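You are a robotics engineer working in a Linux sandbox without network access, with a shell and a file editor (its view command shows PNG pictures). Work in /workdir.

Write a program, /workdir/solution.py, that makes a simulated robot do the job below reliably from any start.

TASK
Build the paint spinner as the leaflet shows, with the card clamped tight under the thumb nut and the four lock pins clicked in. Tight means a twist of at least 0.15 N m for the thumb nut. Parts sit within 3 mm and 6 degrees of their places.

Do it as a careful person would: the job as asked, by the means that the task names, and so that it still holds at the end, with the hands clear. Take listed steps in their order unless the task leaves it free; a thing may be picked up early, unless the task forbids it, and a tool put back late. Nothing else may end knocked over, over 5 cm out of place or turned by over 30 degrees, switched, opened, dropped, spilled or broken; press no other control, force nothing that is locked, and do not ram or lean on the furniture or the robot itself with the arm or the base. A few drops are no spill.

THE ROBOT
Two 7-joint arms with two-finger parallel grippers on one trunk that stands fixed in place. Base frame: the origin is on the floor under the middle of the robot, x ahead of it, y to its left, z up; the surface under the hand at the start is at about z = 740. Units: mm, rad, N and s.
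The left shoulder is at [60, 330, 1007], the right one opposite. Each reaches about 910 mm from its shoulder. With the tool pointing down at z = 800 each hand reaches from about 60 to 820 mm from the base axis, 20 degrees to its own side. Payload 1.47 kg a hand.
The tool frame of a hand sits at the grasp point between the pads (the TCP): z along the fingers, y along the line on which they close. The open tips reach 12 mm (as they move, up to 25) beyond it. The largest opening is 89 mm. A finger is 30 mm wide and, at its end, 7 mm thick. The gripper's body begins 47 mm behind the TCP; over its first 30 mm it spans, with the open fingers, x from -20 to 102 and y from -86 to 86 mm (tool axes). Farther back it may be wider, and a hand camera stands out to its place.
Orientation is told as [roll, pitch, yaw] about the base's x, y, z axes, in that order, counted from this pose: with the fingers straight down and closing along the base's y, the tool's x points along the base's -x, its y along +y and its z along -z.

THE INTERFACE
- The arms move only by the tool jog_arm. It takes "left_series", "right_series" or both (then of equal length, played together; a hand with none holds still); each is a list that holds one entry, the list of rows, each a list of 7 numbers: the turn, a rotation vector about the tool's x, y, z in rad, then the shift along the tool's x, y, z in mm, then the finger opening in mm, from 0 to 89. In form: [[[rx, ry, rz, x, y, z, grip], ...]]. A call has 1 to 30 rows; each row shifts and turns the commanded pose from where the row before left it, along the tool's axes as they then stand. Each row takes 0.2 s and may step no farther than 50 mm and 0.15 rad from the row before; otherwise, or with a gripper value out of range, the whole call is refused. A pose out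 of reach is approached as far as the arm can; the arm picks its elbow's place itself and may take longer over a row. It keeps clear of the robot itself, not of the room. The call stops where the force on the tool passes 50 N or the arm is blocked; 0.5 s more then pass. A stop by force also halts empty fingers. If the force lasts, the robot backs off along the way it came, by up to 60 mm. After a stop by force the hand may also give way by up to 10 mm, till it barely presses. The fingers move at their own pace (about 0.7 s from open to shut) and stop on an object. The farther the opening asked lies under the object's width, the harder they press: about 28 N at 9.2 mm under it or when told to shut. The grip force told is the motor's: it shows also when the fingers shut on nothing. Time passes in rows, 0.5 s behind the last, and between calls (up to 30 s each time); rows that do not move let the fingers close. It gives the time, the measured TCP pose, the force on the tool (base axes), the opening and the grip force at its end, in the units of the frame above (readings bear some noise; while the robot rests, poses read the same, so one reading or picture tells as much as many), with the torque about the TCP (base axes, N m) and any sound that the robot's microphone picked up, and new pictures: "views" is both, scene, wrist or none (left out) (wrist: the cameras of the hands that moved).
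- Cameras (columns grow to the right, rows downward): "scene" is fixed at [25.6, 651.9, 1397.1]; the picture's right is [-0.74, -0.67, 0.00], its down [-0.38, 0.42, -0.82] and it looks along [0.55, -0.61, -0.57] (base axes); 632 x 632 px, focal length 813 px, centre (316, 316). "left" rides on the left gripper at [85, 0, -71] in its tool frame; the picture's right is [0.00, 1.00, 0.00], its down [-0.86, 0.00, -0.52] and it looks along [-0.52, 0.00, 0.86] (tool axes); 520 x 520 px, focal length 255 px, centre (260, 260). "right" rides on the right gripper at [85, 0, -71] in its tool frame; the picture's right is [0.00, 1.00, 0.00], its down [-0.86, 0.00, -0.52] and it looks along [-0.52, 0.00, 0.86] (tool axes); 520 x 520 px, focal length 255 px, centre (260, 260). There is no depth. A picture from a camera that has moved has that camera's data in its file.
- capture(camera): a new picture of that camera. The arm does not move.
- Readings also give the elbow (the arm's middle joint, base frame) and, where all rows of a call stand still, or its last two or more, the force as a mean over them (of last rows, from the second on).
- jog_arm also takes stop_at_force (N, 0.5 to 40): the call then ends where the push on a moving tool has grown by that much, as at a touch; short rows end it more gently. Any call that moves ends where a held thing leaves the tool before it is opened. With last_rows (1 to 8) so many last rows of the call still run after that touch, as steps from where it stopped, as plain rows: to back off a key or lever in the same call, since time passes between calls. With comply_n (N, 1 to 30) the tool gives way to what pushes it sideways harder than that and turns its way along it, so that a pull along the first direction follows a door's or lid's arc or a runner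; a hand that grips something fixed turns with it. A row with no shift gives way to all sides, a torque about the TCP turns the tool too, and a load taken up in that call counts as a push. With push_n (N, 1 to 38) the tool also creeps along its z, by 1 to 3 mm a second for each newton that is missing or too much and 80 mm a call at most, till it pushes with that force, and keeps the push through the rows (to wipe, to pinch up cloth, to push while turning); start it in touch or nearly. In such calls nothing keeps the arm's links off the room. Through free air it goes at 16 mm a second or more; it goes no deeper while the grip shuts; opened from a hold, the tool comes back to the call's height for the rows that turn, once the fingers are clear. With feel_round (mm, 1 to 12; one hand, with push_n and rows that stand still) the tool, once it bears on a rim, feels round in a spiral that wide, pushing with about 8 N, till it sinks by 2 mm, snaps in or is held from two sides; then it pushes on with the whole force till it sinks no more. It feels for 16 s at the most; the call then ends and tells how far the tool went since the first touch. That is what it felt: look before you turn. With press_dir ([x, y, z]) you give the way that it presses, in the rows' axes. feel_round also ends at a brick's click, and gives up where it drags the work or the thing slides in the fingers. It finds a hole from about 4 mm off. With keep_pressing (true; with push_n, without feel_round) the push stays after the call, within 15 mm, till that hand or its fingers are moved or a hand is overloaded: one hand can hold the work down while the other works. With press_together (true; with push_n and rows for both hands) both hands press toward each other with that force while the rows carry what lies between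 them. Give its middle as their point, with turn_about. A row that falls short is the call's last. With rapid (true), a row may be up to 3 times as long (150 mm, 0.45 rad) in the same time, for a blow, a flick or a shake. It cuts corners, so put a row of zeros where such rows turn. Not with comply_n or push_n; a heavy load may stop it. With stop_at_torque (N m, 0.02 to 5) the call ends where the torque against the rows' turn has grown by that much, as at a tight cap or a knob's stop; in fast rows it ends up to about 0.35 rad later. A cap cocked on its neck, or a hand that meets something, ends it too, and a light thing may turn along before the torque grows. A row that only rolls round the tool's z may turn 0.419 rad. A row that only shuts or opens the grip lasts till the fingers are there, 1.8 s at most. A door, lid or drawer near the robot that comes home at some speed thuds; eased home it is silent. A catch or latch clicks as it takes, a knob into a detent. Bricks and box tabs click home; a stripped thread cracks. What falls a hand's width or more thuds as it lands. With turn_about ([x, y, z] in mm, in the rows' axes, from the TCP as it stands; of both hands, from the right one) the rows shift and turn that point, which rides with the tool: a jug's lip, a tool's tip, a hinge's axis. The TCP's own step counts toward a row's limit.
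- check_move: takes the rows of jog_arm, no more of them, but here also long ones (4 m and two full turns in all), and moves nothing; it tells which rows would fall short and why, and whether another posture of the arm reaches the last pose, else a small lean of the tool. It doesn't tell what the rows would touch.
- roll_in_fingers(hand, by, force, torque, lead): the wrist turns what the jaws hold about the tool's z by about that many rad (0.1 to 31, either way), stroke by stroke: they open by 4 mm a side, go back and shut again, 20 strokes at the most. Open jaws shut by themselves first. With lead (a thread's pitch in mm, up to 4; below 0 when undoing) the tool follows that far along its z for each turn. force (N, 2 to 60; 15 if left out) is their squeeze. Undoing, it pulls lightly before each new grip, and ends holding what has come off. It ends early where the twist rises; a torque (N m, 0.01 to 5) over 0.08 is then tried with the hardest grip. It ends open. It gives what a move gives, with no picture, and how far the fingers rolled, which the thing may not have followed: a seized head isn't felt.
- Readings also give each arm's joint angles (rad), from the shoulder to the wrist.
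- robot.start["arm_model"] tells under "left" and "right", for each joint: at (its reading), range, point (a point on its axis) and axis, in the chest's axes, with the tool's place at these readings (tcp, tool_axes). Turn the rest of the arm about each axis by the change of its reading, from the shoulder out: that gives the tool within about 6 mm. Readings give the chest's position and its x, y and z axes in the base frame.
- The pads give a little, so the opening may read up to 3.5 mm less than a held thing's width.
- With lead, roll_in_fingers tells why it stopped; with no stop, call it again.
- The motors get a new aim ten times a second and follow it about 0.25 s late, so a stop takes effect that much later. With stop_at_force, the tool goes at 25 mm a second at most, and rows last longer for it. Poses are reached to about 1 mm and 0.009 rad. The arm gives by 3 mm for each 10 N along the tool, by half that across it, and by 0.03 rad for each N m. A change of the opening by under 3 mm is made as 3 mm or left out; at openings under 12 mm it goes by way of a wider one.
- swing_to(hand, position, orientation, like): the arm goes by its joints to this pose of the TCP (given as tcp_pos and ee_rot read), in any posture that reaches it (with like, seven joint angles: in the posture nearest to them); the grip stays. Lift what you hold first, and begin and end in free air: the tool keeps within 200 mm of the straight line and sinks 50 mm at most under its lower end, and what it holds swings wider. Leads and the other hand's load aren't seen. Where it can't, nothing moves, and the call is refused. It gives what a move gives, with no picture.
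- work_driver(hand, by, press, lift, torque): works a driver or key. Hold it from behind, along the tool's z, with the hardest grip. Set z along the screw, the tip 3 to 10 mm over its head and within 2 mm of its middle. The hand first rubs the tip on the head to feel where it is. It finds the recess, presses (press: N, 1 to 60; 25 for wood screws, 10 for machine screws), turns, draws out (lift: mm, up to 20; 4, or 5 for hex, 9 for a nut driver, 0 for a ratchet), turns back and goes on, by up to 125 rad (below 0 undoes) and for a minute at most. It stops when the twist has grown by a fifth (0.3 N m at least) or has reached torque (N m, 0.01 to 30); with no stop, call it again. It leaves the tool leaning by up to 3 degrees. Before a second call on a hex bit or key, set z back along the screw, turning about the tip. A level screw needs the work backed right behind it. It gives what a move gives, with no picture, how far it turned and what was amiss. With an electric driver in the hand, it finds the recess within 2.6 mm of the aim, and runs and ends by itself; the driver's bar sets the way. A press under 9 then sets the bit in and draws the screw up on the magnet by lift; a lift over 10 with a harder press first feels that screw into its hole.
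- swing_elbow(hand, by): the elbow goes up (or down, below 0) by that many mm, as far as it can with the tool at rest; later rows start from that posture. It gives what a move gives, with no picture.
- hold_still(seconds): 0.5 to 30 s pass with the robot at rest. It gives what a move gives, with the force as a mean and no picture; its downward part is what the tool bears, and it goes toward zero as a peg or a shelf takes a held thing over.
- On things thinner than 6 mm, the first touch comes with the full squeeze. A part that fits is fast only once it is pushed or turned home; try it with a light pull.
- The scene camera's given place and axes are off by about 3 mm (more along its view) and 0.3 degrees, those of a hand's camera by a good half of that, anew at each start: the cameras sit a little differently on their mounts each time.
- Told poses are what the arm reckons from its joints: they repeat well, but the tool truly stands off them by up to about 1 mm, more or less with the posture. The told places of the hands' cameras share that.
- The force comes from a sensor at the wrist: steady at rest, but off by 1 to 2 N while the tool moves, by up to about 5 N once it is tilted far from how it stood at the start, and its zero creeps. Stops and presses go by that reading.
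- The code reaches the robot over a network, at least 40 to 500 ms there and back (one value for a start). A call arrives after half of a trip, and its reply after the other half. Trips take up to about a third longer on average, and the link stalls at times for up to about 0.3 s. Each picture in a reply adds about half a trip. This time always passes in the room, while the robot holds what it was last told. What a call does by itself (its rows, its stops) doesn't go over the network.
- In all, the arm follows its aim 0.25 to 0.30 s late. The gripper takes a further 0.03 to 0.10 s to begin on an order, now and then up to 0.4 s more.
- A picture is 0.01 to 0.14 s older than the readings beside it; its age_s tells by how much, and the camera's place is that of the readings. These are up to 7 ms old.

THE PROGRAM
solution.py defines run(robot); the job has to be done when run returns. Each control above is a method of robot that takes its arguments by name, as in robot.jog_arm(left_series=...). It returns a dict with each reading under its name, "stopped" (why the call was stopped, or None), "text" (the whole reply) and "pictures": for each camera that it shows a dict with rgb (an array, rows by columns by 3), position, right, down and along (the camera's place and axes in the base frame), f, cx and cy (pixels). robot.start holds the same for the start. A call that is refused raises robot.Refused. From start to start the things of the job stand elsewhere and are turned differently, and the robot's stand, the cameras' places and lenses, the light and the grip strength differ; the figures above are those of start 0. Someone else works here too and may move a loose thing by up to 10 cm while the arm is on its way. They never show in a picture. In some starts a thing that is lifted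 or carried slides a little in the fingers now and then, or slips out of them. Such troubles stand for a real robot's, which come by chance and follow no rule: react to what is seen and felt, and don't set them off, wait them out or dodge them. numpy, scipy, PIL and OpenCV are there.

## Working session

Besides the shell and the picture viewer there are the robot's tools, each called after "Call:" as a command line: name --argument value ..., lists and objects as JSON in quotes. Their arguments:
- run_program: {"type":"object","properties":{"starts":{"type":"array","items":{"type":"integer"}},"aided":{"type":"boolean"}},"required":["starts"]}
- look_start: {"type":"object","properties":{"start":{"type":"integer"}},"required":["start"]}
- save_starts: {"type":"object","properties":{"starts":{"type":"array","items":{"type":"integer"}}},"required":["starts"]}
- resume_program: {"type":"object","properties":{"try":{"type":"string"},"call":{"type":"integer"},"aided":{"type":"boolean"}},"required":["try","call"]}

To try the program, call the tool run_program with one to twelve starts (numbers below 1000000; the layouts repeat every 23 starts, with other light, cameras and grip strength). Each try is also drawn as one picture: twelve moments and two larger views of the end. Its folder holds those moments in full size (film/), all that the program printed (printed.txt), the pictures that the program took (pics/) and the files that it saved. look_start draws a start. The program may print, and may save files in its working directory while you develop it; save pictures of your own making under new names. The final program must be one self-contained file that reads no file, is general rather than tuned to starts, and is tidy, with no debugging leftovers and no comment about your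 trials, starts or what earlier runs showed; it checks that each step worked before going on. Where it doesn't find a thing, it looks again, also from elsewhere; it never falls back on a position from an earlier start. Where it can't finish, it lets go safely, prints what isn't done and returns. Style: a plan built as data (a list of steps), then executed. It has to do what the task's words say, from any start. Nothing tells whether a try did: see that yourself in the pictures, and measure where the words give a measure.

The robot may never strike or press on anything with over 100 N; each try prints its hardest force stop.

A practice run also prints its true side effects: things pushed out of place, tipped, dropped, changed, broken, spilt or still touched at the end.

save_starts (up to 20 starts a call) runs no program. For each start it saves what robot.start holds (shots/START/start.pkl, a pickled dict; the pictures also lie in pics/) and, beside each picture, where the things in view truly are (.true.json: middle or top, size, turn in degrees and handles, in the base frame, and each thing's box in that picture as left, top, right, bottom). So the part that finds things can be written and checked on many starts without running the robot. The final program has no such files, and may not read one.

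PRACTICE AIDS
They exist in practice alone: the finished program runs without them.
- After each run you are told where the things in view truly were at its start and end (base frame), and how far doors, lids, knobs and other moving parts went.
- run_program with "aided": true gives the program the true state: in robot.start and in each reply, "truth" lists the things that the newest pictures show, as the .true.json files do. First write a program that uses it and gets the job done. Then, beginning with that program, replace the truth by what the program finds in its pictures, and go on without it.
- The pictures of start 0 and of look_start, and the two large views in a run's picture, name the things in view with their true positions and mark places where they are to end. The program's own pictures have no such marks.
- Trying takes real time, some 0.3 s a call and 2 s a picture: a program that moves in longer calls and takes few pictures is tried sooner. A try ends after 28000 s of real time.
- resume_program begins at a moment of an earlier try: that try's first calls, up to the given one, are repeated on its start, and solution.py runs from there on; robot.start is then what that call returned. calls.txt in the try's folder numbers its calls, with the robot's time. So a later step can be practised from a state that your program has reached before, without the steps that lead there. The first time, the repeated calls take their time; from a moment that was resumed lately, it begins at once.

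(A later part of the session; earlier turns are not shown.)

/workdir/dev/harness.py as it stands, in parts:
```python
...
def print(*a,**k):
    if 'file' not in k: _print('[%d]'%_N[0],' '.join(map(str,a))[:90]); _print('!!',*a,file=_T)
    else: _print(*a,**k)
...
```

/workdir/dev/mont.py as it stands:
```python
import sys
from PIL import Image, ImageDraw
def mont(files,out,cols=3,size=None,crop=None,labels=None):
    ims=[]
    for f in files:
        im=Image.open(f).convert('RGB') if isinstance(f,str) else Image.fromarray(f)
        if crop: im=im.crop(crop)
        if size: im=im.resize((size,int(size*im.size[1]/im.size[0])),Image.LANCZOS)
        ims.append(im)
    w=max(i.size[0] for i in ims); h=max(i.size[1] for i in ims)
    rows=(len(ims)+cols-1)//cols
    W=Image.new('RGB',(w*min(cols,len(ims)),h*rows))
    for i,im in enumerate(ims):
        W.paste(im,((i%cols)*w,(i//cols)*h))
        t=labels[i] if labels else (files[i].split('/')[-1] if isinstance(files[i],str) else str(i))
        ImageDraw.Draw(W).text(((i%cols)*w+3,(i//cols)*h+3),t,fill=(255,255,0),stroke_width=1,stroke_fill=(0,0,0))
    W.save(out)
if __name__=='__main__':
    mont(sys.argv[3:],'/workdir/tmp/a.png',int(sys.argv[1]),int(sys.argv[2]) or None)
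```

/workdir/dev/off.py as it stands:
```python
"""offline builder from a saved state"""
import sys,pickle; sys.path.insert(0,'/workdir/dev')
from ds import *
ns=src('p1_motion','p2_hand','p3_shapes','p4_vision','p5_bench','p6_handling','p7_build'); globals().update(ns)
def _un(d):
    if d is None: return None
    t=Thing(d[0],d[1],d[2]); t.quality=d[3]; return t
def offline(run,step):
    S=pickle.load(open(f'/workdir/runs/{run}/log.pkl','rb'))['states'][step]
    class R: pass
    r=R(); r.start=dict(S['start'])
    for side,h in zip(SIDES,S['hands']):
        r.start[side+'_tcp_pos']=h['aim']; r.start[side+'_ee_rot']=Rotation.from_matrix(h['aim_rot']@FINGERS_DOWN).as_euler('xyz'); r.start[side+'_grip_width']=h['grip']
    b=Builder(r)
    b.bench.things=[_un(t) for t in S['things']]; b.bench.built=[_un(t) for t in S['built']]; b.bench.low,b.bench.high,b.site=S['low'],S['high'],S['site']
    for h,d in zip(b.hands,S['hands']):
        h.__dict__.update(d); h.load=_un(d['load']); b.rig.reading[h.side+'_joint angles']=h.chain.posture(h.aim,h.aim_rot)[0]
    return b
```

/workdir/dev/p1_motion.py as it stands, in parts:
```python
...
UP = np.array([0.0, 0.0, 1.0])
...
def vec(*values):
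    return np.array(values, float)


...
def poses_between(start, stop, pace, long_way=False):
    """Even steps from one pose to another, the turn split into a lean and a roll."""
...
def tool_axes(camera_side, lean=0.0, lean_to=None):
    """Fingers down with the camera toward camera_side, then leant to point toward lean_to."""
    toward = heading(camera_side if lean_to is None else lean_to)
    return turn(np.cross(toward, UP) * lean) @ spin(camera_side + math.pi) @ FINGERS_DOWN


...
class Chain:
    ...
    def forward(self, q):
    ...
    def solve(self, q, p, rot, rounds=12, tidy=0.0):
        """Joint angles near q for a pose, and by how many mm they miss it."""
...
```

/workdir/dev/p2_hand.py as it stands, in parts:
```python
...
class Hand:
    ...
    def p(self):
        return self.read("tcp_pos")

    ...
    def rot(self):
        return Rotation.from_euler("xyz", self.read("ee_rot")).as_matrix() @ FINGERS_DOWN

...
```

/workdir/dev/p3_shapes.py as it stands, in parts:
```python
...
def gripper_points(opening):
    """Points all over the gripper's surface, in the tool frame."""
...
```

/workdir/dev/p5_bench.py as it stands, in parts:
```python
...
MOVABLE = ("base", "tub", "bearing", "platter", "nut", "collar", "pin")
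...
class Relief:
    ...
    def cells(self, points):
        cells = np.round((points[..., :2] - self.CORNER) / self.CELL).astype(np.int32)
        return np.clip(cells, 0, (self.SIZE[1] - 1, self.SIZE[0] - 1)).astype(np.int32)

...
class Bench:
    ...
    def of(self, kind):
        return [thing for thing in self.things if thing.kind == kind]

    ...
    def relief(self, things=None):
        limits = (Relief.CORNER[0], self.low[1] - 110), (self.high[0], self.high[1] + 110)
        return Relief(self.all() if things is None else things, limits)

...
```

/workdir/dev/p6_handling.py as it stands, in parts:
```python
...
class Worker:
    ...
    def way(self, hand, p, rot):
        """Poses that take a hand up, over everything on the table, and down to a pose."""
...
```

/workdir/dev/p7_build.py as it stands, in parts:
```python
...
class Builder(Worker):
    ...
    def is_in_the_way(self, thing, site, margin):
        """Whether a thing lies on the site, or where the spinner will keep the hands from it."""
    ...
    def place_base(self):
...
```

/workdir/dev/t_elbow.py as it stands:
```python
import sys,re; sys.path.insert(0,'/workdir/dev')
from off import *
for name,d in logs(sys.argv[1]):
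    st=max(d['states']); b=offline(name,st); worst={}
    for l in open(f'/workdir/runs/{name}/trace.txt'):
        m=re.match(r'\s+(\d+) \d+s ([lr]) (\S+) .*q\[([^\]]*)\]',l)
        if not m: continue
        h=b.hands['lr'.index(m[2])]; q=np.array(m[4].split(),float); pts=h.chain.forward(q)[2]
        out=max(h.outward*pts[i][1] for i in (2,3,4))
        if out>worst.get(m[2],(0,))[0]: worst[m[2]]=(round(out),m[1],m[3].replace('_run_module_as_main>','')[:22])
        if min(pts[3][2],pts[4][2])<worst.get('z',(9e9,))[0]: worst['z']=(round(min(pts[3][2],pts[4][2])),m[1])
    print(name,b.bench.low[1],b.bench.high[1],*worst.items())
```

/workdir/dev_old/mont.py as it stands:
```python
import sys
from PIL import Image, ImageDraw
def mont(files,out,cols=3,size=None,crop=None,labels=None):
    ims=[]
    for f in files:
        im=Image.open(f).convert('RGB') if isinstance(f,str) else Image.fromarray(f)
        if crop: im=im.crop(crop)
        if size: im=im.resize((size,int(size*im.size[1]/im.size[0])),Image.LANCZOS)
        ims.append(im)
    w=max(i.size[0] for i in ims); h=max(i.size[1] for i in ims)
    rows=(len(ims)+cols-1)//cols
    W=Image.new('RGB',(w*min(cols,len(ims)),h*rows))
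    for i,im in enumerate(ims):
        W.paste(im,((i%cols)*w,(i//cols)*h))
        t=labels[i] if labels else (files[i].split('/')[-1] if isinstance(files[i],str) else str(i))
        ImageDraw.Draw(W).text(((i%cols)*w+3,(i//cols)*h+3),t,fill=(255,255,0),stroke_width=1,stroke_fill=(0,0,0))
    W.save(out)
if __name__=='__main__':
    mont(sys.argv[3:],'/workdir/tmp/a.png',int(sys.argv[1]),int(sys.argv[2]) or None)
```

Call:
run_program --starts '[1,7,9,10,12,13,14,15]' --aided true

```text
start 1: the program ran to its end; ended at 1161 s after 816 calls; force stops 0; side effects: none; picture: runs/033_start1/film.png
truly, at the start (base frame, mm): spinner base middle [663.0, -125.0, 768.0], turned -176.0 degrees; drip tub middle [706.0, 91.0, 755.0], turned 66.0 degrees; thrust bearing middle [562.0, -40.0, 745.0], turned -128.0 degrees; spinner platter middle [507.0, 226.0, 757.0], turned -31.0 degrees; spin card middle [511.0, -272.0, 759.0], turned -86.0 degrees; splash collar middle [726.0, -357.0, 759.0], turned -179.0 degrees; thumb nut middle [417.0, -256.0, 747.0], turned -31.0 degrees; lock pin middle [702.0, -28.0, 747.0], turned -72.0 degrees; lock pin middle [487.0, 9.0, 747.0], turned -47.0 degrees; lock pin middle [606.0, -473.0, 747.0], turned 133.0 degrees; lock pin middle [573.0, -414.0, 747.0], turned 152.0 degrees; platter rest middle [505.0, 75.0, 749.0], turned -90.0 degrees; card rest middle [511.0, -272.0, 749.0], turned -86.0 degrees; pin holder middle [505.0, -100.0, 748.0], turned -90.0 degrees
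truly, at the end (base frame, mm): spinner base middle [585.0, -53.0, 768.0], turned -180.0 degrees; drip tub middle [584.0, -53.0, 777.0], turned 0.0 degrees; spinner platter middle [584.0, -53.0, 801.0], turned -49.0 degrees; spin card middle [585.0, -53.0, 802.0], turned -88.0 degrees; splash collar middle [584.0, -53.0, 806.0], turned -180.0 degrees; thumb nut middle [584.0, -53.0, 810.0], turned -38.0 degrees; lock pin middle [527.0, 5.0, 797.0], turned 12.0 degrees; lock pin middle [527.0, -110.0, 797.0], turned -73.0 degrees; lock pin middle [641.0, 5.0, 797.0], turned -45.0 degrees; lock pin middle [642.0, -110.0, 797.0], turned 61.0 degrees; card rest middle [511.0, -274.0, 749.0], turned -86.0 degrees; pin holder middle [505.0, -100.0, 748.0], turned -90.0 degrees; platter rest middle [505.0, 75.0, 749.0], turned -90.0 degrees
[94] put the drip tub on the boss: the tub is not where it was
[816] The paint spinner is built.
calls 816 time 1160.7

start 7: the program ran to its end; ended at 1079 s after 731 calls; force stops 0; side effects: none; picture: runs/033_start7/film.png
truly, at the start (base frame, mm): spinner base middle [602.0, 65.0, 768.0], turned -91.0 degrees; drip tub middle [653.0, 231.0, 755.0], turned -14.0 degrees; thrust bearing middle [705.0, 466.0, 745.0], turned -11.0 degrees; spinner platter middle [487.0, 481.0, 757.0], turned -53.0 degrees; spin card middle [457.0, -68.0, 759.0], turned -88.0 degrees; splash collar middle [612.0, -118.0, 759.0], turned -84.0 degrees; thumb nut middle [376.0, -63.0, 747.0], turned 11.0 degrees; lock pin middle [520.0, 173.0, 747.0], turned 25.0 degrees; lock pin middle [425.0, -268.0, 747.0], turned -21.0 degrees; lock pin middle [484.0, -220.0, 747.0], turned -46.0 degrees; lock pin middle [720.0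, -18.0, 747.0], turned -54.0 degrees; card rest middle [457.0, -68.0, 749.0], turned -88.0 degrees; platter rest middle [455.0, 275.0, 749.0], turned -90.0 degrees; pin holder middle [455.0, 100.0, 748.0], turned -90.0 degrees
truly, at the end (base frame, mm): spinner base middle [554.0, 50.0, 768.0], turned -91.0 degrees; drip tub middle [554.0, 49.0, 777.0], turned -90.0 degrees; spinner platter middle [554.0, 49.0, 801.0], turned -129.0 degrees; spin card middle [554.0, 49.0, 802.0], turned -129.0 degrees; splash collar middle [555.0, 49.0, 806.0], turned -90.0 degrees; thumb nut middle [554.0, 49.0, 810.0], turned -10.0 degrees; lock pin middle [497.0, 106.0, 797.0], turned 45.0 degrees; lock pin middle [611.0, 107.0, 797.0], turned -45.0 degrees; lock pin middle [612.0, -7.0, 797.0], turned 35.0 degrees; lock pin middle [498.0, -8.0, 797.0], turned -12.0 degrees; platter rest middle [455.0, 275.0, 749.0], turned -90.0 degrees; pin holder middle [455.0, 100.0, 748.0], turned -90.0 degrees; card rest middle [455.0, -70.0, 749.0], turned -90.0 degrees; spinner leaflet middle [866.0, 187.0, 873.0], turned -91.0 degrees
[118] put the card on the stud: the right hand was stopped: stopped in row 13 (right hand): the 
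[119] put the card on the stud: the right hand was stopped: stopped in row 3 (right hand): the a
[641] click a pin into the near right lug: no hand can get at it
[731] The paint spinner is built.
calls 731 time 1078.5

start 9: the program ran to its end; ended at 997 s after 676 calls; force stops 0; side effects: none; picture: runs/033_start9/film.png
truly, at the start (base frame, mm): spinner base middle [630.0, -44.0, 768.0], turned -174.0 degrees; drip tub middle [657.0, 193.0, 755.0], turned -103.0 degrees; thrust bearing middle [492.0, 289.0, 745.0], turned -75.0 degrees; spinner platter middle [446.0, 102.0, 765.0], turned -90.0 degrees; spin card middle [438.0, -212.0, 759.0], turned -92.0 degrees; splash collar middle [548.0, -497.0, 759.0], turned -140.0 degrees; thumb nut middle [435.0, -327.0, 747.0], turned 133.0 degrees; lock pin middle [749.0, 31.0, 747.0], turned -62.0 degrees; lock pin middle [364.0, 207.0, 747.0], turned -67.0 degrees; lock pin middle [500.0, 177.0, 747.0], turned -171.0 degrees; lock pin middle [649.0, 74.0, 747.0], turned 63.0 degrees; card rest middle [438.0, -212.0, 749.0], turned -92.0 degrees; platter rest middle [446.0, 102.0, 749.0], turned -90.0 degrees; pin holder middle [455.0, -50.0, 748.0], turned -90.0 degrees
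truly, at the end (base frame, mm): spinner base middle [557.0, -10.0, 768.0], turned -180.0 degrees; drip tub middle [556.0, -10.0, 777.0], turned -89.0 degrees; spinner platter middle [556.0, -10.0, 801.0], turned -101.0 degrees; spin card middle [557.0, -9.0, 802.0], turned -129.0 degrees; splash collar middle [557.0, -10.0, 806.0], turned -89.0 degrees; thumb nut middle [556.0, -10.0, 810.0], turned 138.0 degrees; lock pin middle [498.0, 46.0, 797.0], turned 15.0 degrees; lock pin middle [615.0, -65.0, 797.0], turned 46.0 degrees; lock pin middle [612.0, 49.0, 797.0], turned -42.0 degrees; lock pin middle [501.0, -68.0, 797.0], turned -44.0 degrees; card rest middle [439.0, -213.0, 749.0], turned -90.0 degrees; platter rest middle [446.0, 102.0, 749.0], turned -90.0 degrees; pin holder middle [455.0, -50.0, 748.0], turned -90.0 degrees
[498] click a pin into the near left lug: the right hand was stopped: stopped in row 10 (right h
[676] The paint spinner is built.
calls 676 time 996.5

start 10: the program ran to its end; ended at 1272 s after 735 calls; force stops 0; side effects: none; picture: runs/033_start10/film.png
truly, at the start (base frame, mm): spinner base middle [610.0, -17.0, 768.0], turned -100.0 degrees; drip tub middle [656.0, 330.0, 755.0], turned -30.0 degrees; thrust bearing middle [603.0, 127.0, 745.0], turned 86.0 degrees; spinner platter middle [481.0, 371.0, 757.0], turned -114.0 degrees; spin card middle [574.0, -212.0, 759.0], turned -97.0 degrees; splash collar middle [751.0, -235.0, 759.0], turned -136.0 degrees; thumb nut middle [430.0, -66.0, 747.0], turned -47.0 degrees; lock pin middle [674.0, 108.0, 747.0], turned 7.0 degrees; lock pin middle [710.0, 72.0, 747.0], turned 26.0 degrees; lock pin middle [719.0, -95.0, 747.0], turned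 -141.0 degrees; lock pin middle [448.0, 26.0, 747.0], turned 124.0 degrees; platter rest middle [505.0, 175.0, 749.0], turned -90.0 degrees; pin holder middle [505.0, 0.0, 748.0], turned -90.0 degrees; card rest middle [574.0, -212.0, 749.0], turned -97.0 degrees
truly, at the end (base frame, mm): spinner base middle [591.0, 0.0, 768.0], turned -90.0 degrees; drip tub middle [591.0, 0.0, 777.0], turned -89.0 degrees; spinner platter middle [591.0, 0.0, 801.0], turned -159.0 degrees; spin card middle [591.0, 1.0, 802.0], turned -116.0 degrees; splash collar middle [591.0, 0.0, 806.0], turned -88.0 degrees; thumb nut middle [591.0, 0.0, 810.0], turned -89.0 degrees; lock pin middle [532.0, 56.0, 798.0], turned 45.0 degrees; lock pin middle [650.0, -56.0, 797.0], turned 62.0 degrees; lock pin middle [647.0, 59.0, 797.0], turned -22.0 degrees; card rest middle [574.0, -215.0, 749.0], turned -95.0 degrees; platter rest middle [505.0, 175.0, 749.0], turned -90.0 degrees
[130] put the platter on the bearing: the platter slipped out of the fingers
[145] put the platter on the bearing: the left hand was stopped: stopped in row 1 (left hand): t
[735] The paint spinner is built.
calls 735 time 1271.5

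start 12: the program ran to its end; ended at 61 s after 33 calls; force stops 0; side effects: none; picture: runs/033_start12/film.png
truly, at the start (base frame, mm): spinner base middle [559.0, -119.0, 768.0], turned 175.0 degrees; drip tub middle [663.0, 151.0, 755.0], turned -19.0 degrees; thrust bearing middle [544.0, 123.0, 745.0], turned 160.0 degrees; spinner platter middle [395.0, 229.0, 757.0], turned 42.0 degrees; spin card middle [401.0, -283.0, 759.0], turned -79.0 degrees; splash collar middle [617.0, -288.0, 759.0], turned -94.0 degrees; thumb nut middle [509.0, -391.0, 747.0], turned -72.0 degrees; lock pin middle [399.0, -113.0, 747.0], turned -33.0 degrees; lock pin middle [513.0, 214.0, 747.0], turned 170.0 degrees; lock pin middle [518.0, 77.0, 747.0], turned 74.0 degrees; lock pin middle [690.0, -85.0, 747.0], turned -131.0 degrees; card rest middle [401.0, -283.0, 749.0], turned -79.0 degrees; platter rest middle [455.0, 75.0, 749.0], turned -90.0 degrees; pin holder middle [455.0, -100.0, 748.0], turned -90.0 degrees
truly, at the end (base frame, mm): spinner base middle [559.0, -119.0, 768.0], turned 175.0 degrees; drip tub middle [663.0, 151.0, 755.0], turned -19.0 degrees; thrust bearing middle [544.0, 123.0, 745.0], turned 160.0 degrees; spinner platter middle [395.0, 229.0, 757.0], turned 42.0 degrees; spin card middle [401.0, -283.0, 759.0], turned -79.0 degrees; splash collar middle [617.0, -288.0, 759.0], turned -94.0 degrees; thumb nut middle [509.0, -391.0, 747.0], turned -72.0 degrees; lock pin middle [399.0, -113.0, 747.0], turned -33.0 degrees; lock pin middle [513.0, 214.0, 747.0], turned 170.0 degrees; lock pin middle [518.0, 77.0, 747.0], turned 74.0 degrees; card rest middle [401.0, -283.0, 749.0], turned -79.0 degrees; pin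 holder middle [455.0, -100.0, 748.0], turned -90.0 degrees; platter rest middle [455.0, 75.0, 749.0], turned -90.0 degrees
[27] stand the base there: the right hand has no free way
[28] stand the base there: the right hand has no free way
[29] stand the base there: the right hand has no free way
[30] stand the base there: the right hand has no free way
[31] stand the base there: the right hand has no free way
[33] Not done: stand the base there; put the drip tub on the boss; put the bearing on the spind
calls 33 time 60.7

start 13: the program ran to its end; ended at 976 s after 603 calls; force stops 0; side effects: none; picture: runs/033_start13/film.png
truly, at the start (base frame, mm): spinner base middle [682.0, 9.0, 768.0], turned -127.0 degrees; drip tub middle [735.0, 220.0, 755.0], turned 108.0 degrees; thrust bearing middle [475.0, 144.0, 745.0], turned -3.0 degrees; spinner platter middle [561.0, 380.0, 757.0], turned 61.0 degrees; spin card middle [555.0, -175.0, 759.0], turned -90.0 degrees; splash collar middle [717.0, -211.0, 759.0], turned 159.0 degrees; thumb nut middle [494.0, -310.0, 747.0], turned 110.0 degrees; lock pin middle [465.0, -137.0, 747.0], turned -52.0 degrees; lock pin middle [468.0, -11.0, 747.0], turned -41.0 degrees; lock pin middle [563.0, -303.0, 747.0], turned -158.0 degrees; lock pin middle [489.0, 32.0, 747.0], turned -42.0 degrees; platter rest middle [555.0, 175.0, 749.0], turned -90.0 degrees; pin holder middle [555.0, 0.0, 748.0], turned -90.0 degrees; card rest middle [555.0, -175.0, 749.0], turned -90.0 degrees
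truly, at the end (base frame, mm): spinner base middle [639.0, 1.0, 768.0], turned -90.0 degrees; drip tub middle [639.0, 1.0, 777.0], turned 91.0 degrees; spinner platter middle [638.0, 0.0, 801.0], turned 14.0 degrees; spin card middle [638.0, 0.0, 802.0], turned -137.0 degrees; splash collar middle [639.0, 1.0, 806.0], turned -179.0 degrees; thumb nut middle [638.0, 0.0, 810.0], turned 104.0 degrees; lock pin middle [580.0, 57.0, 797.0], turned 30.0 degrees; lock pin middle [697.0, -56.0, 797.0], turned 49.0 degrees; lock pin middle [695.0, 59.0, 797.0], turned -44.0 degrees; lock pin middle [582.0, -58.0, 797.0], turned -27.0 degrees; card rest middle [556.0, -177.0, 749.0], turned -88.0 degrees; platter rest middle [555.0, 175.0, 749.0], turned -90.0 degrees
[603] The paint spinner is built.
calls 603 time 975.4

start 14: the program ran to its end; ended at 1066 s after 669 calls; force stops 0; side effects: none; picture: runs/033_start14/film.png
truly, at the start (base frame, mm): spinner base middle [710.0, 106.0, 768.0], turned -177.0 degrees; drip tub middle [837.0, 282.0, 755.0], turned 116.0 degrees; thrust bearing middle [497.0, 260.0, 745.0], turned 105.0 degrees; spinner platter middle [512.0, 195.0, 758.0], turned -37.0 degrees; spin card middle [514.0, -203.0, 759.0], turned -80.0 degrees; splash collar middle [737.0, -74.0, 759.0], turned -40.0 degrees; thumb nut middle [701.0, -299.0, 747.0], turned -68.0 degrees; lock pin middle [546.0, -110.0, 747.0], turned 157.0 degrees; lock pin middle [469.0, -90.0, 747.0], turned -110.0 degrees; lock pin middle [484.0, 22.0, 747.0], turned 101.0 degrees; lock pin middle [617.0, -254.0, 747.0], turned -155.0 degrees; card rest middle [514.0, -203.0, 749.0], turned -80.0 degrees; pin holder middle [555.0, 0.0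, 748.0], turned -90.0 degrees; platter rest middle [555.0, 175.0, 749.0], turned -90.0 degrees
truly, at the end (base frame, mm): spinner base middle [641.0, 0.0, 768.0], turned 180.0 degrees; drip tub middle [641.0, 0.0, 777.0], turned 91.0 degrees; spinner platter middle [641.0, 0.0, 801.0], turned -62.0 degrees; spin card middle [642.0, 0.0, 802.0], turned -78.0 degrees; splash collar middle [641.0, 0.0, 806.0], turned 1.0 degrees; thumb nut middle [641.0, 0.0, 810.0], turned -84.0 degrees; lock pin middle [583.0, 56.0, 797.0], turned 35.0 degrees; lock pin middle [699.0, -57.0, 797.0], turned 46.0 degrees; lock pin middle [697.0, 58.0, 797.0], turned -43.0 degrees; card rest middle [513.0, -205.0, 749.0], turned -81.0 degrees; platter rest middle [555.0, 175.0, 749.0], turned -90.0 degrees
[318] put the splash collar on the tub: the right hand was stopped: stopped in row 5 (right hand
[447] click a pin into the far right lug: the left hand was stopped: stopped in row 11 (left han
[669] The paint spinner is built.
calls 669 time 1065.6

start 15: the program ran to its end; ended at 1041 s after 692 calls; force stops 0; side effects: none; picture: runs/033_start15/film.png
truly, at the start (base frame, mm): spinner base middle [717.0, 76.0, 768.0], turned -14.0 degrees; drip tub middle [721.0, 262.0, 755.0], turned 81.0 degrees; thrust bearing middle [525.0, 304.0, 745.0], turned 142.0 degrees; spinner platter middle [490.0, 220.0, 758.0], turned 96.0 degrees; spin card middle [516.0, -112.0, 759.0], turned -93.0 degrees; splash collar middle [669.0, -108.0, 759.0], turned 83.0 degrees; thumb nut middle [728.0, -307.0, 747.0], turned -109.0 degrees; lock pin middle [475.0, 344.0, 747.0], turned -142.0 degrees; lock pin middle [614.0, -251.0, 747.0], turned 72.0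 degrees; lock pin middle [680.0, -222.0, 747.0], turned 40.0 degrees; lock pin middle [455.0, 47.0, 747.0], turned -28.0 degrees; card rest middle [516.0, -112.0, 749.0], turned -93.0 degrees; platter rest middle [531.0, 196.0, 749.0], turned -80.0 degrees; pin holder middle [505.0, 50.0, 748.0], turned -90.0 degrees
truly, at the end (base frame, mm): splash collar middle [590.0, 70.0, 806.0], turned 90.0 degrees; lock pin middle [474.0, -199.0, 751.0], turned 132.0 degrees; platter rest middle [532.0, 195.0, 749.0], turned -80.0 degrees; card rest middle [516.0, -115.0, 749.0], turned -92.0 degrees
[60] put the drip tub on the boss: the left hand was stopped: stopped in row 9 (left hand): the
[126] put the platter on the bearing: the left hand was stopped: stopped in row 4 (left hand): t
[526] click a pin into the near left lug: the right hand was stopped: stopped in row 27 (right h
[659] click a pin into the near right lug: the fingers missed the pin
[667] click a pin into the near right lug: the fingers missed the pin
[675] click a pin into the near right lug: the fingers missed the pin
[683] click a pin into the near right lug: the fingers missed the pin
[691] click a pin into the near right lug: the fingers missed the pin
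[692] Not done: click a pin into the near right lug; take the hands away
calls 692 time 1040.7
```

```bash
cd /workdir; sed -i "s/_print('\[%d\]'%_N\[0\],' '.join(map(str,a))\[:90\])/_print('[%d]'%_N[0],' '.join(map(str,a)).replace('click a pin into the ','').replace('put the ','')[:100])/" dev/harness.py; grep -h "^!!" runs/033_start{7,9,10,14,15}/trace.txt | cut -c1-170 | sed 's/; the commanded.*//' | uniq; grep -B5 -m2 "^!! put the card" runs/033_start7/trace.txt | sed 's/  */ /g;s/T\[[^]]*\]//' | cut -c1-250; python3 dev/t_elbow.py '033_*' | tr -d "'(),"; grep -c "swing_to" runs/033_*/calls.txt | tr '\n' ' '; grep -c "swing_elbow" runs/033_*/calls.txt | tr '\n' ' '; grep "thing\|site" runs/033_start12/trace.txt | cut -c1-80 | head -3; tail -12 runs/033_start12/trace.txt | sed 's/  */ /g;s/T\[[^]]*\]//' | cut -c1-150 | head -4
```

```text
!! put the card on the stud: the right hand was stopped: stopped in row 13 (right hand): the arm was blocked (forearm on something outside)
!! put the card on the stud: the right hand was stopped: stopped in row 3 (right hand): the arm was blocked (forearm on something outside)
!! click a pin into the near right lug: no hand can get at it
!! The paint spinner is built.
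!! click a pin into the near left lug: the right hand was stopped: stopped in row 10 (right hand): the held thing left the tool
!! The paint spinner is built.
!! put the platter on the bearing: the platter slipped out of the fingers
!! put the platter on the bearing: the left hand was stopped: stopped in row 1 (left hand): the held thing left the tool
!! The paint spinner is built.
!! put the splash collar on the tub: the right hand was stopped: stopped in row 5 (right hand): the held thing left the tool
!! click a pin into the far right lug: the left hand was stopped: stopped in row 11 (left hand): the held thing left the tool
!! The paint spinner is built.
!! put the drip tub on the boss: the left hand was stopped: stopped in row 9 (left hand): the held thing left the tool
!! put the platter on the bearing: the left hand was stopped: stopped in row 4 (left hand): the held thing left the tool
!! click a pin into the near left lug: the right hand was stopped: stopped in row 27 (right hand): the held thing left the tool
!! click a pin into the near right lug: the fingers missed the pin
!! Not done: click a pin into the near right lug; take the hands away
 115 168s r take_card>travel>follow p[370.3 -67.3 832.7] w0.0 F[-1.6 -1.7 0.7]  q[ 0.7 -0.1 0. 2.7 -0.9 0.4 1.6] 
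 look #23 call 117 right q[ 0.7 -0.08 0.03 2.66 -0.9 0.37 1.55]
 fit measure card p[456.29 -67.99 758. ] moved [ 0.5 -0.39 0. ] turned 0.0 tilt 0.0 q0.91 err [-0.7 0. -0.4] tilt0
 fit measure card p[456.29 -67.99 758. ] moved [-0.15 0.29 0. ] turned 0.0 tilt 0.0 q0.90 err [-0.7 0. -0.4] tilt0
 118 176s r take_card>travel>follow p[ 431. -129.4 800.5] w19.9 F[-1.6 -2.6 -1. ]  q[-1.2 0.9 1. 2.7 -1. -0.1 0.8] the right forearm leant on something, up to 110 N | hardest press of base, trunk or arm so far: 108 N | stops so far: 1 
!! put the card on the stud: the right hand was stopped: stopped in row 13 (right hand): the arm was blocked (forearm on something outside); the commanded pose is now the measured one
 119 177s r take_card>travel>follow p[ 431.4 -127.5 817.8] w0.0 F[-2.6 0.2 -0.7]  q[-1.3 0.9 1.1 2.7 -1. -0.1 0.9] the right forearm leant on something, up to 22 N | hardest press of base, trunk or arm so far: 108 N | stops so far: 2 |
!! put the card on the stud: the right hand was stopped: stopped in row 3 (right hand): the arm was blocked (forearm on something outside); the commanded pose is now the measured one
033_start1 -615.0 545.0 l 405 27 park>travel>follow z 920 175 r 572 176 place_card>take_card
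033_start7 -550.0 615.0 l 476 96 seat>take>set_grip z 903 118 r 553 119 take_card>travel>follo
033_start9 -615.0 595.0 l 440 632 park>travel>follow z 921 129 r 521 305 seat>take>shift
033_start10 -610.0 615.0 l 569 46 set_down>let_go>shift z 895 649 r 483 184 place_card>take_card
033_start12 -615.0 550.0 l 411 27 park>travel>follow z 1194 3 r 418 33 park>travel>follow
033_start13 -610.0 605.0 l 411 117 park>travel>follow z 903 147 r 448 274 tighten_nut>shift
033_start14 -610.0 610.0 l 411 27 park>travel>follow z 926 172 r 497 338 seat>take>settle
033_start15 -600.0 610.0 l 411 692 park>travel>follow z 899 170 r 608 172 place_card>travel>foll
runs/033_start1/calls.txt:1 runs/033_start10/calls.txt:3 runs/033_start12/calls.txt:0 runs/033_start13/calls.txt:0 runs/033_start14/calls.txt:1 runs/033_start15/calls.txt:0 runs/033_start7/calls.txt:3 runs/033_start9/calls.txt:2 runs/033_start1/calls.txt:0 runs/033_start10/calls.txt:3 runs/033_start12/calls.txt:0 runs/033_start13/calls.txt:0 runs/033_start14/calls.txt:0 runs/033_start15/calls.txt:1 runs/033_start7/calls.txt:2 runs/033_start9/calls.txt:2    thing leaflet [870.36 -85.33 740.  ] yaw 1 q0.54 
   thing tub [662.6  151.55 740.  ] yaw -18 q0.91  err [-0.4  0.6  0. ] tilt0 dy
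   thing collar [ 616.22 -287.21  740.  ] yaw -4 q0.84  err [-0.8  0.8  0.4] til
 28 52s r _run_module_as_main>recover>set_grip p[ 469.8 -259.1 1020. ] w88.8 F[ 0.7 0.5 -0.5]  q[ 0.7 -0.4 -0.5 2.3 -0.3 1. 0.4] 
!! stand the base there: the right hand has no free way
 29 53s r _run_module_as_main>recover>set_grip p[ 469.8 -259.1 1020. ] w88.8 F[ 0.7 0.5 -0.8]  q[ 0.7 -0.4 -0.5 2.3 -0.3 1. 0.4] 
!! stand the base there: the right hand has no free way
```

```bash
cd /workdir; cat > dev/t_el2.py <<'EOF'
import sys,re; sys.path.insert(0,'/workdir/dev')
from off import *
name,side,a,z=sys.argv[1],sys.argv[2],int(sys.argv[3]),int(sys.argv[4])
b=offline(name,2); h=b.hands['lr'.index(side)]; prev=None
for l in open(f'/workdir/runs/{name}/trace.txt'):
    m=re.match(r'\s+(\d+) \d+s ([lr]) (\S+) p\[([^\]]*)\].*q\[([^\]]*)\]',l)
    if not m or m[2]!=side or not a<=int(m[1])<=z: continue
    q=np.array(m[5].split(),float); p,R,pts,_=h.chain.forward(q); pr=''
    if prev is not None:
        if np.abs(q-prev).max()<0.05: continue
        k=prev
        for P in poses_between(h.chain.forward(prev)[:2],(p,R),20): k=h.chain.solve(k,*P,rounds=5)[0]
        pr='pred %d'%h.chain.forward(k)[2][3][1]
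    print(m[1],m[3].replace('_run_module_as_main>','')[-24:],np.round(p),'z',np.round(R[:,2],1),q,'elbow',np.round(pts[3]),pr); prev=q
EOF
python3 dev/t_el2.py 033_start15 r 150 185 | sed 's/  */ /g;s/\. / /g'; python3 dev/t_el2.py 033_start1 r 160 190| sed 's/  */ /g;s/\. / /g';  python3 dev/t_el2.py 033_start10 l 28 48| sed 's/  */ /g;s/\. / /g'
```

```text
161 take_card>travel>follow [ 436 -125 825.] z [ 0.4 -0 -0.9] [ 0.6 -0 -0.1 2.6 -0.9 0.3 1.4] elbow [ 106 -305 1300.] 
164 take_card>travel>follow [ 509 -168 798.] z [ 0 0.8 -0.6] [-1.2 1.1 1.2 2.3 -0.1 0.5 -0.2] elbow [ 203 -564 1123.] pred -348
165 place_card>take_card [ 544 -231 764.] z [ 0.1 0.8 -0.6] [-1.2 1.1 1.1 2.2 -0.1 0.5 -0.2] elbow [ 202 -567 1119.] pred -567
168 place_card>take_card [ 481 -153 757.] z [-0.1 0.8 -0.6] [-1.1 1.1 1.1 2.3 -0.1 0.5 -0.2] elbow [ 225 -551 1119.] pred -552
169 _card>take_card>set_grip [ 520 -161 757.] z [-0 0.8 -0.5] [-1.1 1.2 1.1 2.2 -0.1 0.5 -0.2] elbow [ 229 -560 1091.] pred -558
170 place_card>take_card [ 530 -179 809.] z [ 0.1 1 -0.3] [-1.3 1.4 1.2 2.2 -0 0.6 -0.3] elbow [ 185 -598 1038.] pred -598
171 place_card>take_card [ 510 -168 823.] z [-0 1 -0.2] [-1.3 1.4 1.2 2.2 0.1 0.7 -0.3] elbow [ 185 -598 1038.] pred -600
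173 place_card>travel>follow [ 510 -147 841.] z [-0 1 -0.2] [-0.3 0.6 0.2 2.1 1.3 1.4 -1.1] elbow [ 262 -382 1220.] pred -596
174 place_card>travel>follow [543 -76 868.] z [ 0.2 1 -0.1] [-0.2 0.5 0.3 2.2 1.7 1.2 -1.2] elbow [ 244 -352 1240.] pred -353
178 place_card [570 48 886.] z [ 0.2 1 -0.1] [-0 0.6 0.4 2 1.9 1 -1.1] elbow [ 265 -310 1222.] pred -311
179 place_card>settle [555 48 835.] z [ 0.2 1 -0.1] [-0 0.7 0.4 2 1.9 1 -1.2] elbow [ 286 -310 1200.] pred -307
166 take_card>travel>follow [ 453 -294 865.] z [ 0.5 -0 -0.9] [-0.3 -0.3 0.5 2.9 0.2 0 0.1] elbow [ 27 -294 1300.] 
169 take_card>travel>follow [ 507 -351 801.] z [ 0 0.8 -0.5] [-0 0.6 -0.5 2 1.1 1.5 -1.1] elbow [ 263 -355 1223.] pred -306
170 place_card>take_card [ 494 -320 742.] z [-0.1 0.8 -0.6] [-0 0.7 -0.4 2 1.1 1.4 -1.2] elbow [ 286 -351 1200.] pred -344
173 place_card>take_card [ 517 -370 788.] z [ 0.1 0.8 -0.6] [ 0 0.6 -0.5 2 1.1 1.4 -1.1] elbow [ 263 -355 1223.] pred -358
174 _card>take_card>set_grip [ 493 -370 743.] z [-0 0.8 -0.6] [ 0 0.7 -0.5 2 1.1 1.4 -1.2] elbow [ 284 -355 1201.] pred -358
175 place_card>take_card [ 504 -317 775.] z [-0 1 -0.3] [-0.1 0.8 -0.4 1.9 1.2 1.7 -1.2] elbow [ 301 -375 1176.] pred -378
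176 place_card>take_card [ 514 -351 840.] z [ 0.1 1 -0.2] [-0.2 0.7 -0.4 1.9 1.2 1.8 -1.2] elbow [ 277 -395 1200.] pred -391
177 place_card>travel>follow [ 573 -219 821.] z [-0 1 -0.2] [-0 0.8 -0.3 1.8 1.4 1.7 -1 ] elbow [ 305 -346 1175.] pred -352
181 place_card [593 -86 870.] z [-0 1 -0.2] [ 0.1 0.7 -0.1 1.8 1.5 1.5 -1 ] elbow [ 288 -313 1197.] pred -300
186 place_card>settle [576 -87 816.] z [-0.1 1 -0.2] [ 0.1 0.8 -0.1 1.8 1.5 1.5 -1 ] elbow [ 306 -311 1174.] pred -311
187 place_card>settle [593 -86 870.] z [-0 1 -0.2] [ 0.1 0.7 -0.1 1.8 1.5 1.5 -1 ] elbow [ 288 -313 1197.] pred -312
188 place_card>settle [576 -87 816.] z [-0.1 1 -0.2] [ 0.1 0.8 -0.1 1.8 1.5 1.5 -1 ] elbow [ 306 -311 1174.] pred -311
28 take>travel>follow [674 19 834.] z [ 0.6 0.3 -0.7] [ 0.6 0.7 -0 1.6 -1.1 0.7 1.9] elbow [ 249 201 1197.] 
31 set_aside>take>settle [642 40 791.] z [ 0.6 0.3 -0.8] [ 0.6 0.7 -0 1.7 -1.1 0.7 1.9] elbow [ 249 201 1197.] pred 201
32 lear_site>set_aside>take [686 66 768.] z [ 0.6 0.3 -0.8] [ 0.5 0.8 -0 1.6 -1.1 0.6 1.9] elbow [ 277 212 1174.] pred 209
34 set_aside>take>set_grip [692 66 773.] z [ 0.6 0.3 -0.7] [ 0.5 0.8 -0 1.6 -1.2 0.6 1.9] elbow [ 277 212 1174.] pred 208
37 set_aside>take>shift [686 66 768.] z [ 0.6 0.3 -0.8] [ 0.5 0.8 -0 1.6 -1.1 0.6 1.9] elbow [ 277 212 1174.] pred 215
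38 set_down>travel>follow [707 504 842.] z [ 0.7 0.1 -0.7] [-0.6 0.7 0.2 1.6 -2.2 -0.2 1.8] elbow [ 254 450 1198.] pred 448
39 set_down>travel>follow [710 482 834.] z [ 0.7 0 -0.7] [-0.6 0.7 0.2 1.7 -1.8 -0.2 1.4] elbow [ 254 450 1198.] pred 446
40 set_down>travel>follow [691 498 776.] z [ 0.6 0 -0.8] [-0.7 0.8 0.3 1.7 -1.9 -0.1 1.4] elbow [ 258 476 1175.] pred 475
43 ut_aside>set_down>settle [710 449 817.] z [ 0.7 -0.1 -0.7] [-0.8 0.8 0.5 1.7 -2 -0.1 1.5] elbow [ 247 486 1178.] pred 486
44 put_aside>set_down>shift [692 456 749.] z [ 0.6 -0 -0.8] [-0.8 0.9 0.5 1.7 -2.1 -0 1.5] elbow [ 258 498 1153.] pred 498
46 set_down>let_go>shift [673 520 819.] z [ 0.7 0.1 -0.7] [-0.9 0.7 0.5 1.8 -2.1 -0 1.5] elbow [ 219 490 1201.] pred 488
48 park>travel>follow [666 481 798.] z [ 0.7 0 -0.7] [-0.7 0.7 0.4 1.7 -2.8 -0.1 2.4] elbow [ 246 460 1200.] pred 501
```

```bash
cd /workdir; grep -A14 "== STEP 13" runs/033_start15/trace.txt | grep "fit\|look" | sed 's/  */ /g' | cut -c1-150;  grep -B14 -m1 "missed the pin" runs/033_start15/trace.txt | sed 's/  */ /g;s/T\[[^]]*\]//;s/q\[[^]]*\]//' | cut -c1-140; cat > tmp/z.py <<'EOF'
import sys; sys.path.insert(0,'/workdir/dev')
from off import *
b=offline('033_start12',2); print(b.bench.low,b.bench.high,b.site)
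def tv(hand,p,rot): print('travel',hand.side,p,rot[:,0],rot[:,2]); b.way(hand,p,rot); hand.aim,hand.aim_rot=p,rot
b.travel=tv
for t in b.bench.things:
    if t.kind in MOVABLE: print(t.kind,t.p[:2],b.is_in_the_way(t,b.site,105),end='; ')
import traceback
b.sight=lambda h,t:print('sight',t.kind)
try: b.place_base()
except Exception as e: print(repr(e))
EOF
python3 tmp/z.py
```

```text
 619 941s l overlook>travel>follow p[ 469.5 259.1 1020.5] w0.0 F[ 0.3 -0.4 -0.2] T[0.07 0.03 0.02] q[ 0.5 -0.4 -0.3 2.3 -0.2 1. 0.3] 
 look #87 call 621 left q[ 0.5 -0.38 -0.27 2.31 -0.18 1.01 0.32]
 622 945s l overlook>travel>follow p[ 659.9 219. 1020.7] w0.0 F[-0.1 -0.2 -0.4] T[ 0.02 -0.05 0.02] q[ 0.5 0.1 -0.3 1.9 -0.1 0.6 0.3] 
 look #88 call 624 left q[ 0.48 0.13 -0.29 1.92 -0.1 0.62 0.27]
 look #89 call 628 right q[-0.04 0.47 0.67 2.06 -0.43 0.75 -0.54]
 fit measure pin p[477.93 -60.3 746.6 ] moved [-0.43 -1.18 0. ] turned 0.9 tilt 0.0 q0.80 err [-1. -5.7 -4.4] tilt180 dyaw 48.8
 fit measure pin p[477.93 -60.3 746.6 ] moved [ 0.29 -0.47 0. ] turned 0.9 tilt 0.0 q0.80 err [-1. -5.7 -4.4] tilt180 dyaw 48.7
 647 978s r set_down>let_go>shift p[ 482.4 -200.6 807.5] w23.7 F[-1.6 0.9 0.2]   
 648 982s r park>travel>follow p[ 499.8 -420.8 959.5] w23.7 F[-1.6 0.7 0.3]   
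 649 987s l take>travel>follow p[ 450.3 -200.4 797. ] w17.9 F[ 0.2 -0.1 -0.3]   
 look #92 call 651 left 
 fit measure pin p[ 468.07 -198.88 746.6 ] moved [-0.11 0.61 0. ] turned 1.6 tilt 0.0 q0.54 err [-5.3 0.1 -4.4] tilt180 dyaw 46.4
 fit measure pin p[ 468.01 -198.85 746.6 ] moved [-0.76 0.11 0. ] turned 2.0 tilt 0.0 q0.56 err [-5.3 0.1 -4.4] tilt180 dyaw 46.0
 652 989s l fetch_pin>take>settle p[ 452.6 -198. 797.9] w17.9 F[ 0.2 -0.2 -0.1]   
 653 990s l fetch_pin>take>settle p[ 451.3 -198.5 798. ] w17.9 F[ 0.2 0. -0.2]   
 654 992s l lock>fetch_pin>take p[ 450.9 -198.8 765.4] w17.9 F[ 0.1 -0.2 -0.1]   
 655 993s l fetch_pin>take>settle p[ 450.8 -198.9 766.8] w17.9 F[ 0.2 -0.2 0. ]   
 656 994s l fetch_pin>take>settle p[ 451.8 -198.6 766.6] w17.9 F[ 0.2 -0.1 -0.1]   
 657 995s l fetch_pin>take>set_grip p[ 451.7 -198.7 766.6] w0.0 F[ 0.2 -0.2 -0.2]   
 658 996s l fetch_pin>take>set_grip p[ 451.8 -198.7 766.6] w17.9 F[ 0.1 -0.2 -0.2]   
 659 998s l lock>fetch_pin>take p[ 450.9 -199.1 796.8] w17.9 F[ 0.2 -0.1 -0.5]   
!! click a pin into the near right lug: the fingers missed the pin
[ 330. -615.] [1025.  550.] [585. -20. 740.]
tub [662.6  151.55] False; collar [ 616.22 -287.21] False; base [ 557.42 -118.39] True; platter [394.99 229.78] False; nut [ 508.15 -390.78] False; pin [688.01 -84.82] True; pin [516.72  78.58] True; pin [512.03 214.75] False; pin [ 398.24 -113.04] False; bearing [543.11 123.36] False; travel left [500. 420. 960.] [ 1. -0.  0.] [ 0.  0. -1.]
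travel right [691.56 -80.62 798.23] [-0.65 -0.76  0.  ] [ 0.  0. -1.]
Trouble('the right hand has no free way')
```

```bash
cd /workdir; cat > tmp/z.py <<'EOF'
import sys; sys.path.insert(0,'/workdir/dev')
from off import *
b=offline('033_start12',2); h=b.hands[1]; R=b.bench.relief(); print(h.aim,b.bench.of('leaflet')[0].p)
rot=tool_axes(math.atan2(-0.76,-0.65)); p=vec(691.56,-80.62,798.2)
for w in (89,23):
  for z in (0,30,60,100,150):
    pts=gripper_points(w)@rot.T+p+(z-12)*UP; x,y=R.cells(pts).T; bad=pts[pts[:,2]<=R.widened[10][y,x]]
    print(w,z,len(bad),bad[:2].ravel(),R.widened[10][y,x][pts[:,2]<=R.widened[10][y,x]][:2])
EOF
python3 tmp/z.py; python3 dev/ov.py 033_start15 3 300 89:0 92:0 92:full
```

```text
[ 469.8 -259.1 1020. ] [870.36 -85.33 740.  ]
89 0 21 [ 771.13 -122.36  866.2   771.13 -122.36  860.8 ] [1007. 1007.]
89 30 21 [ 771.13 -122.36  896.2   771.13 -122.36  890.8 ] [1007. 1007.]
89 60 21 [ 771.13 -122.36  926.2   771.13 -122.36  920.8 ] [1007. 1007.]
89 100 21 [ 771.13 -122.36  966.2   771.13 -122.36  960.8 ] [1007. 1007.]
89 150 15 [ 771.13 -122.36 1005.39  771.13 -122.36  999.99] [1007. 1007.]
23 0 0 [] []
23 30 0 [] []
23 60 0 [] []
23 100 0 [] []
23 150 0 [] []
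```

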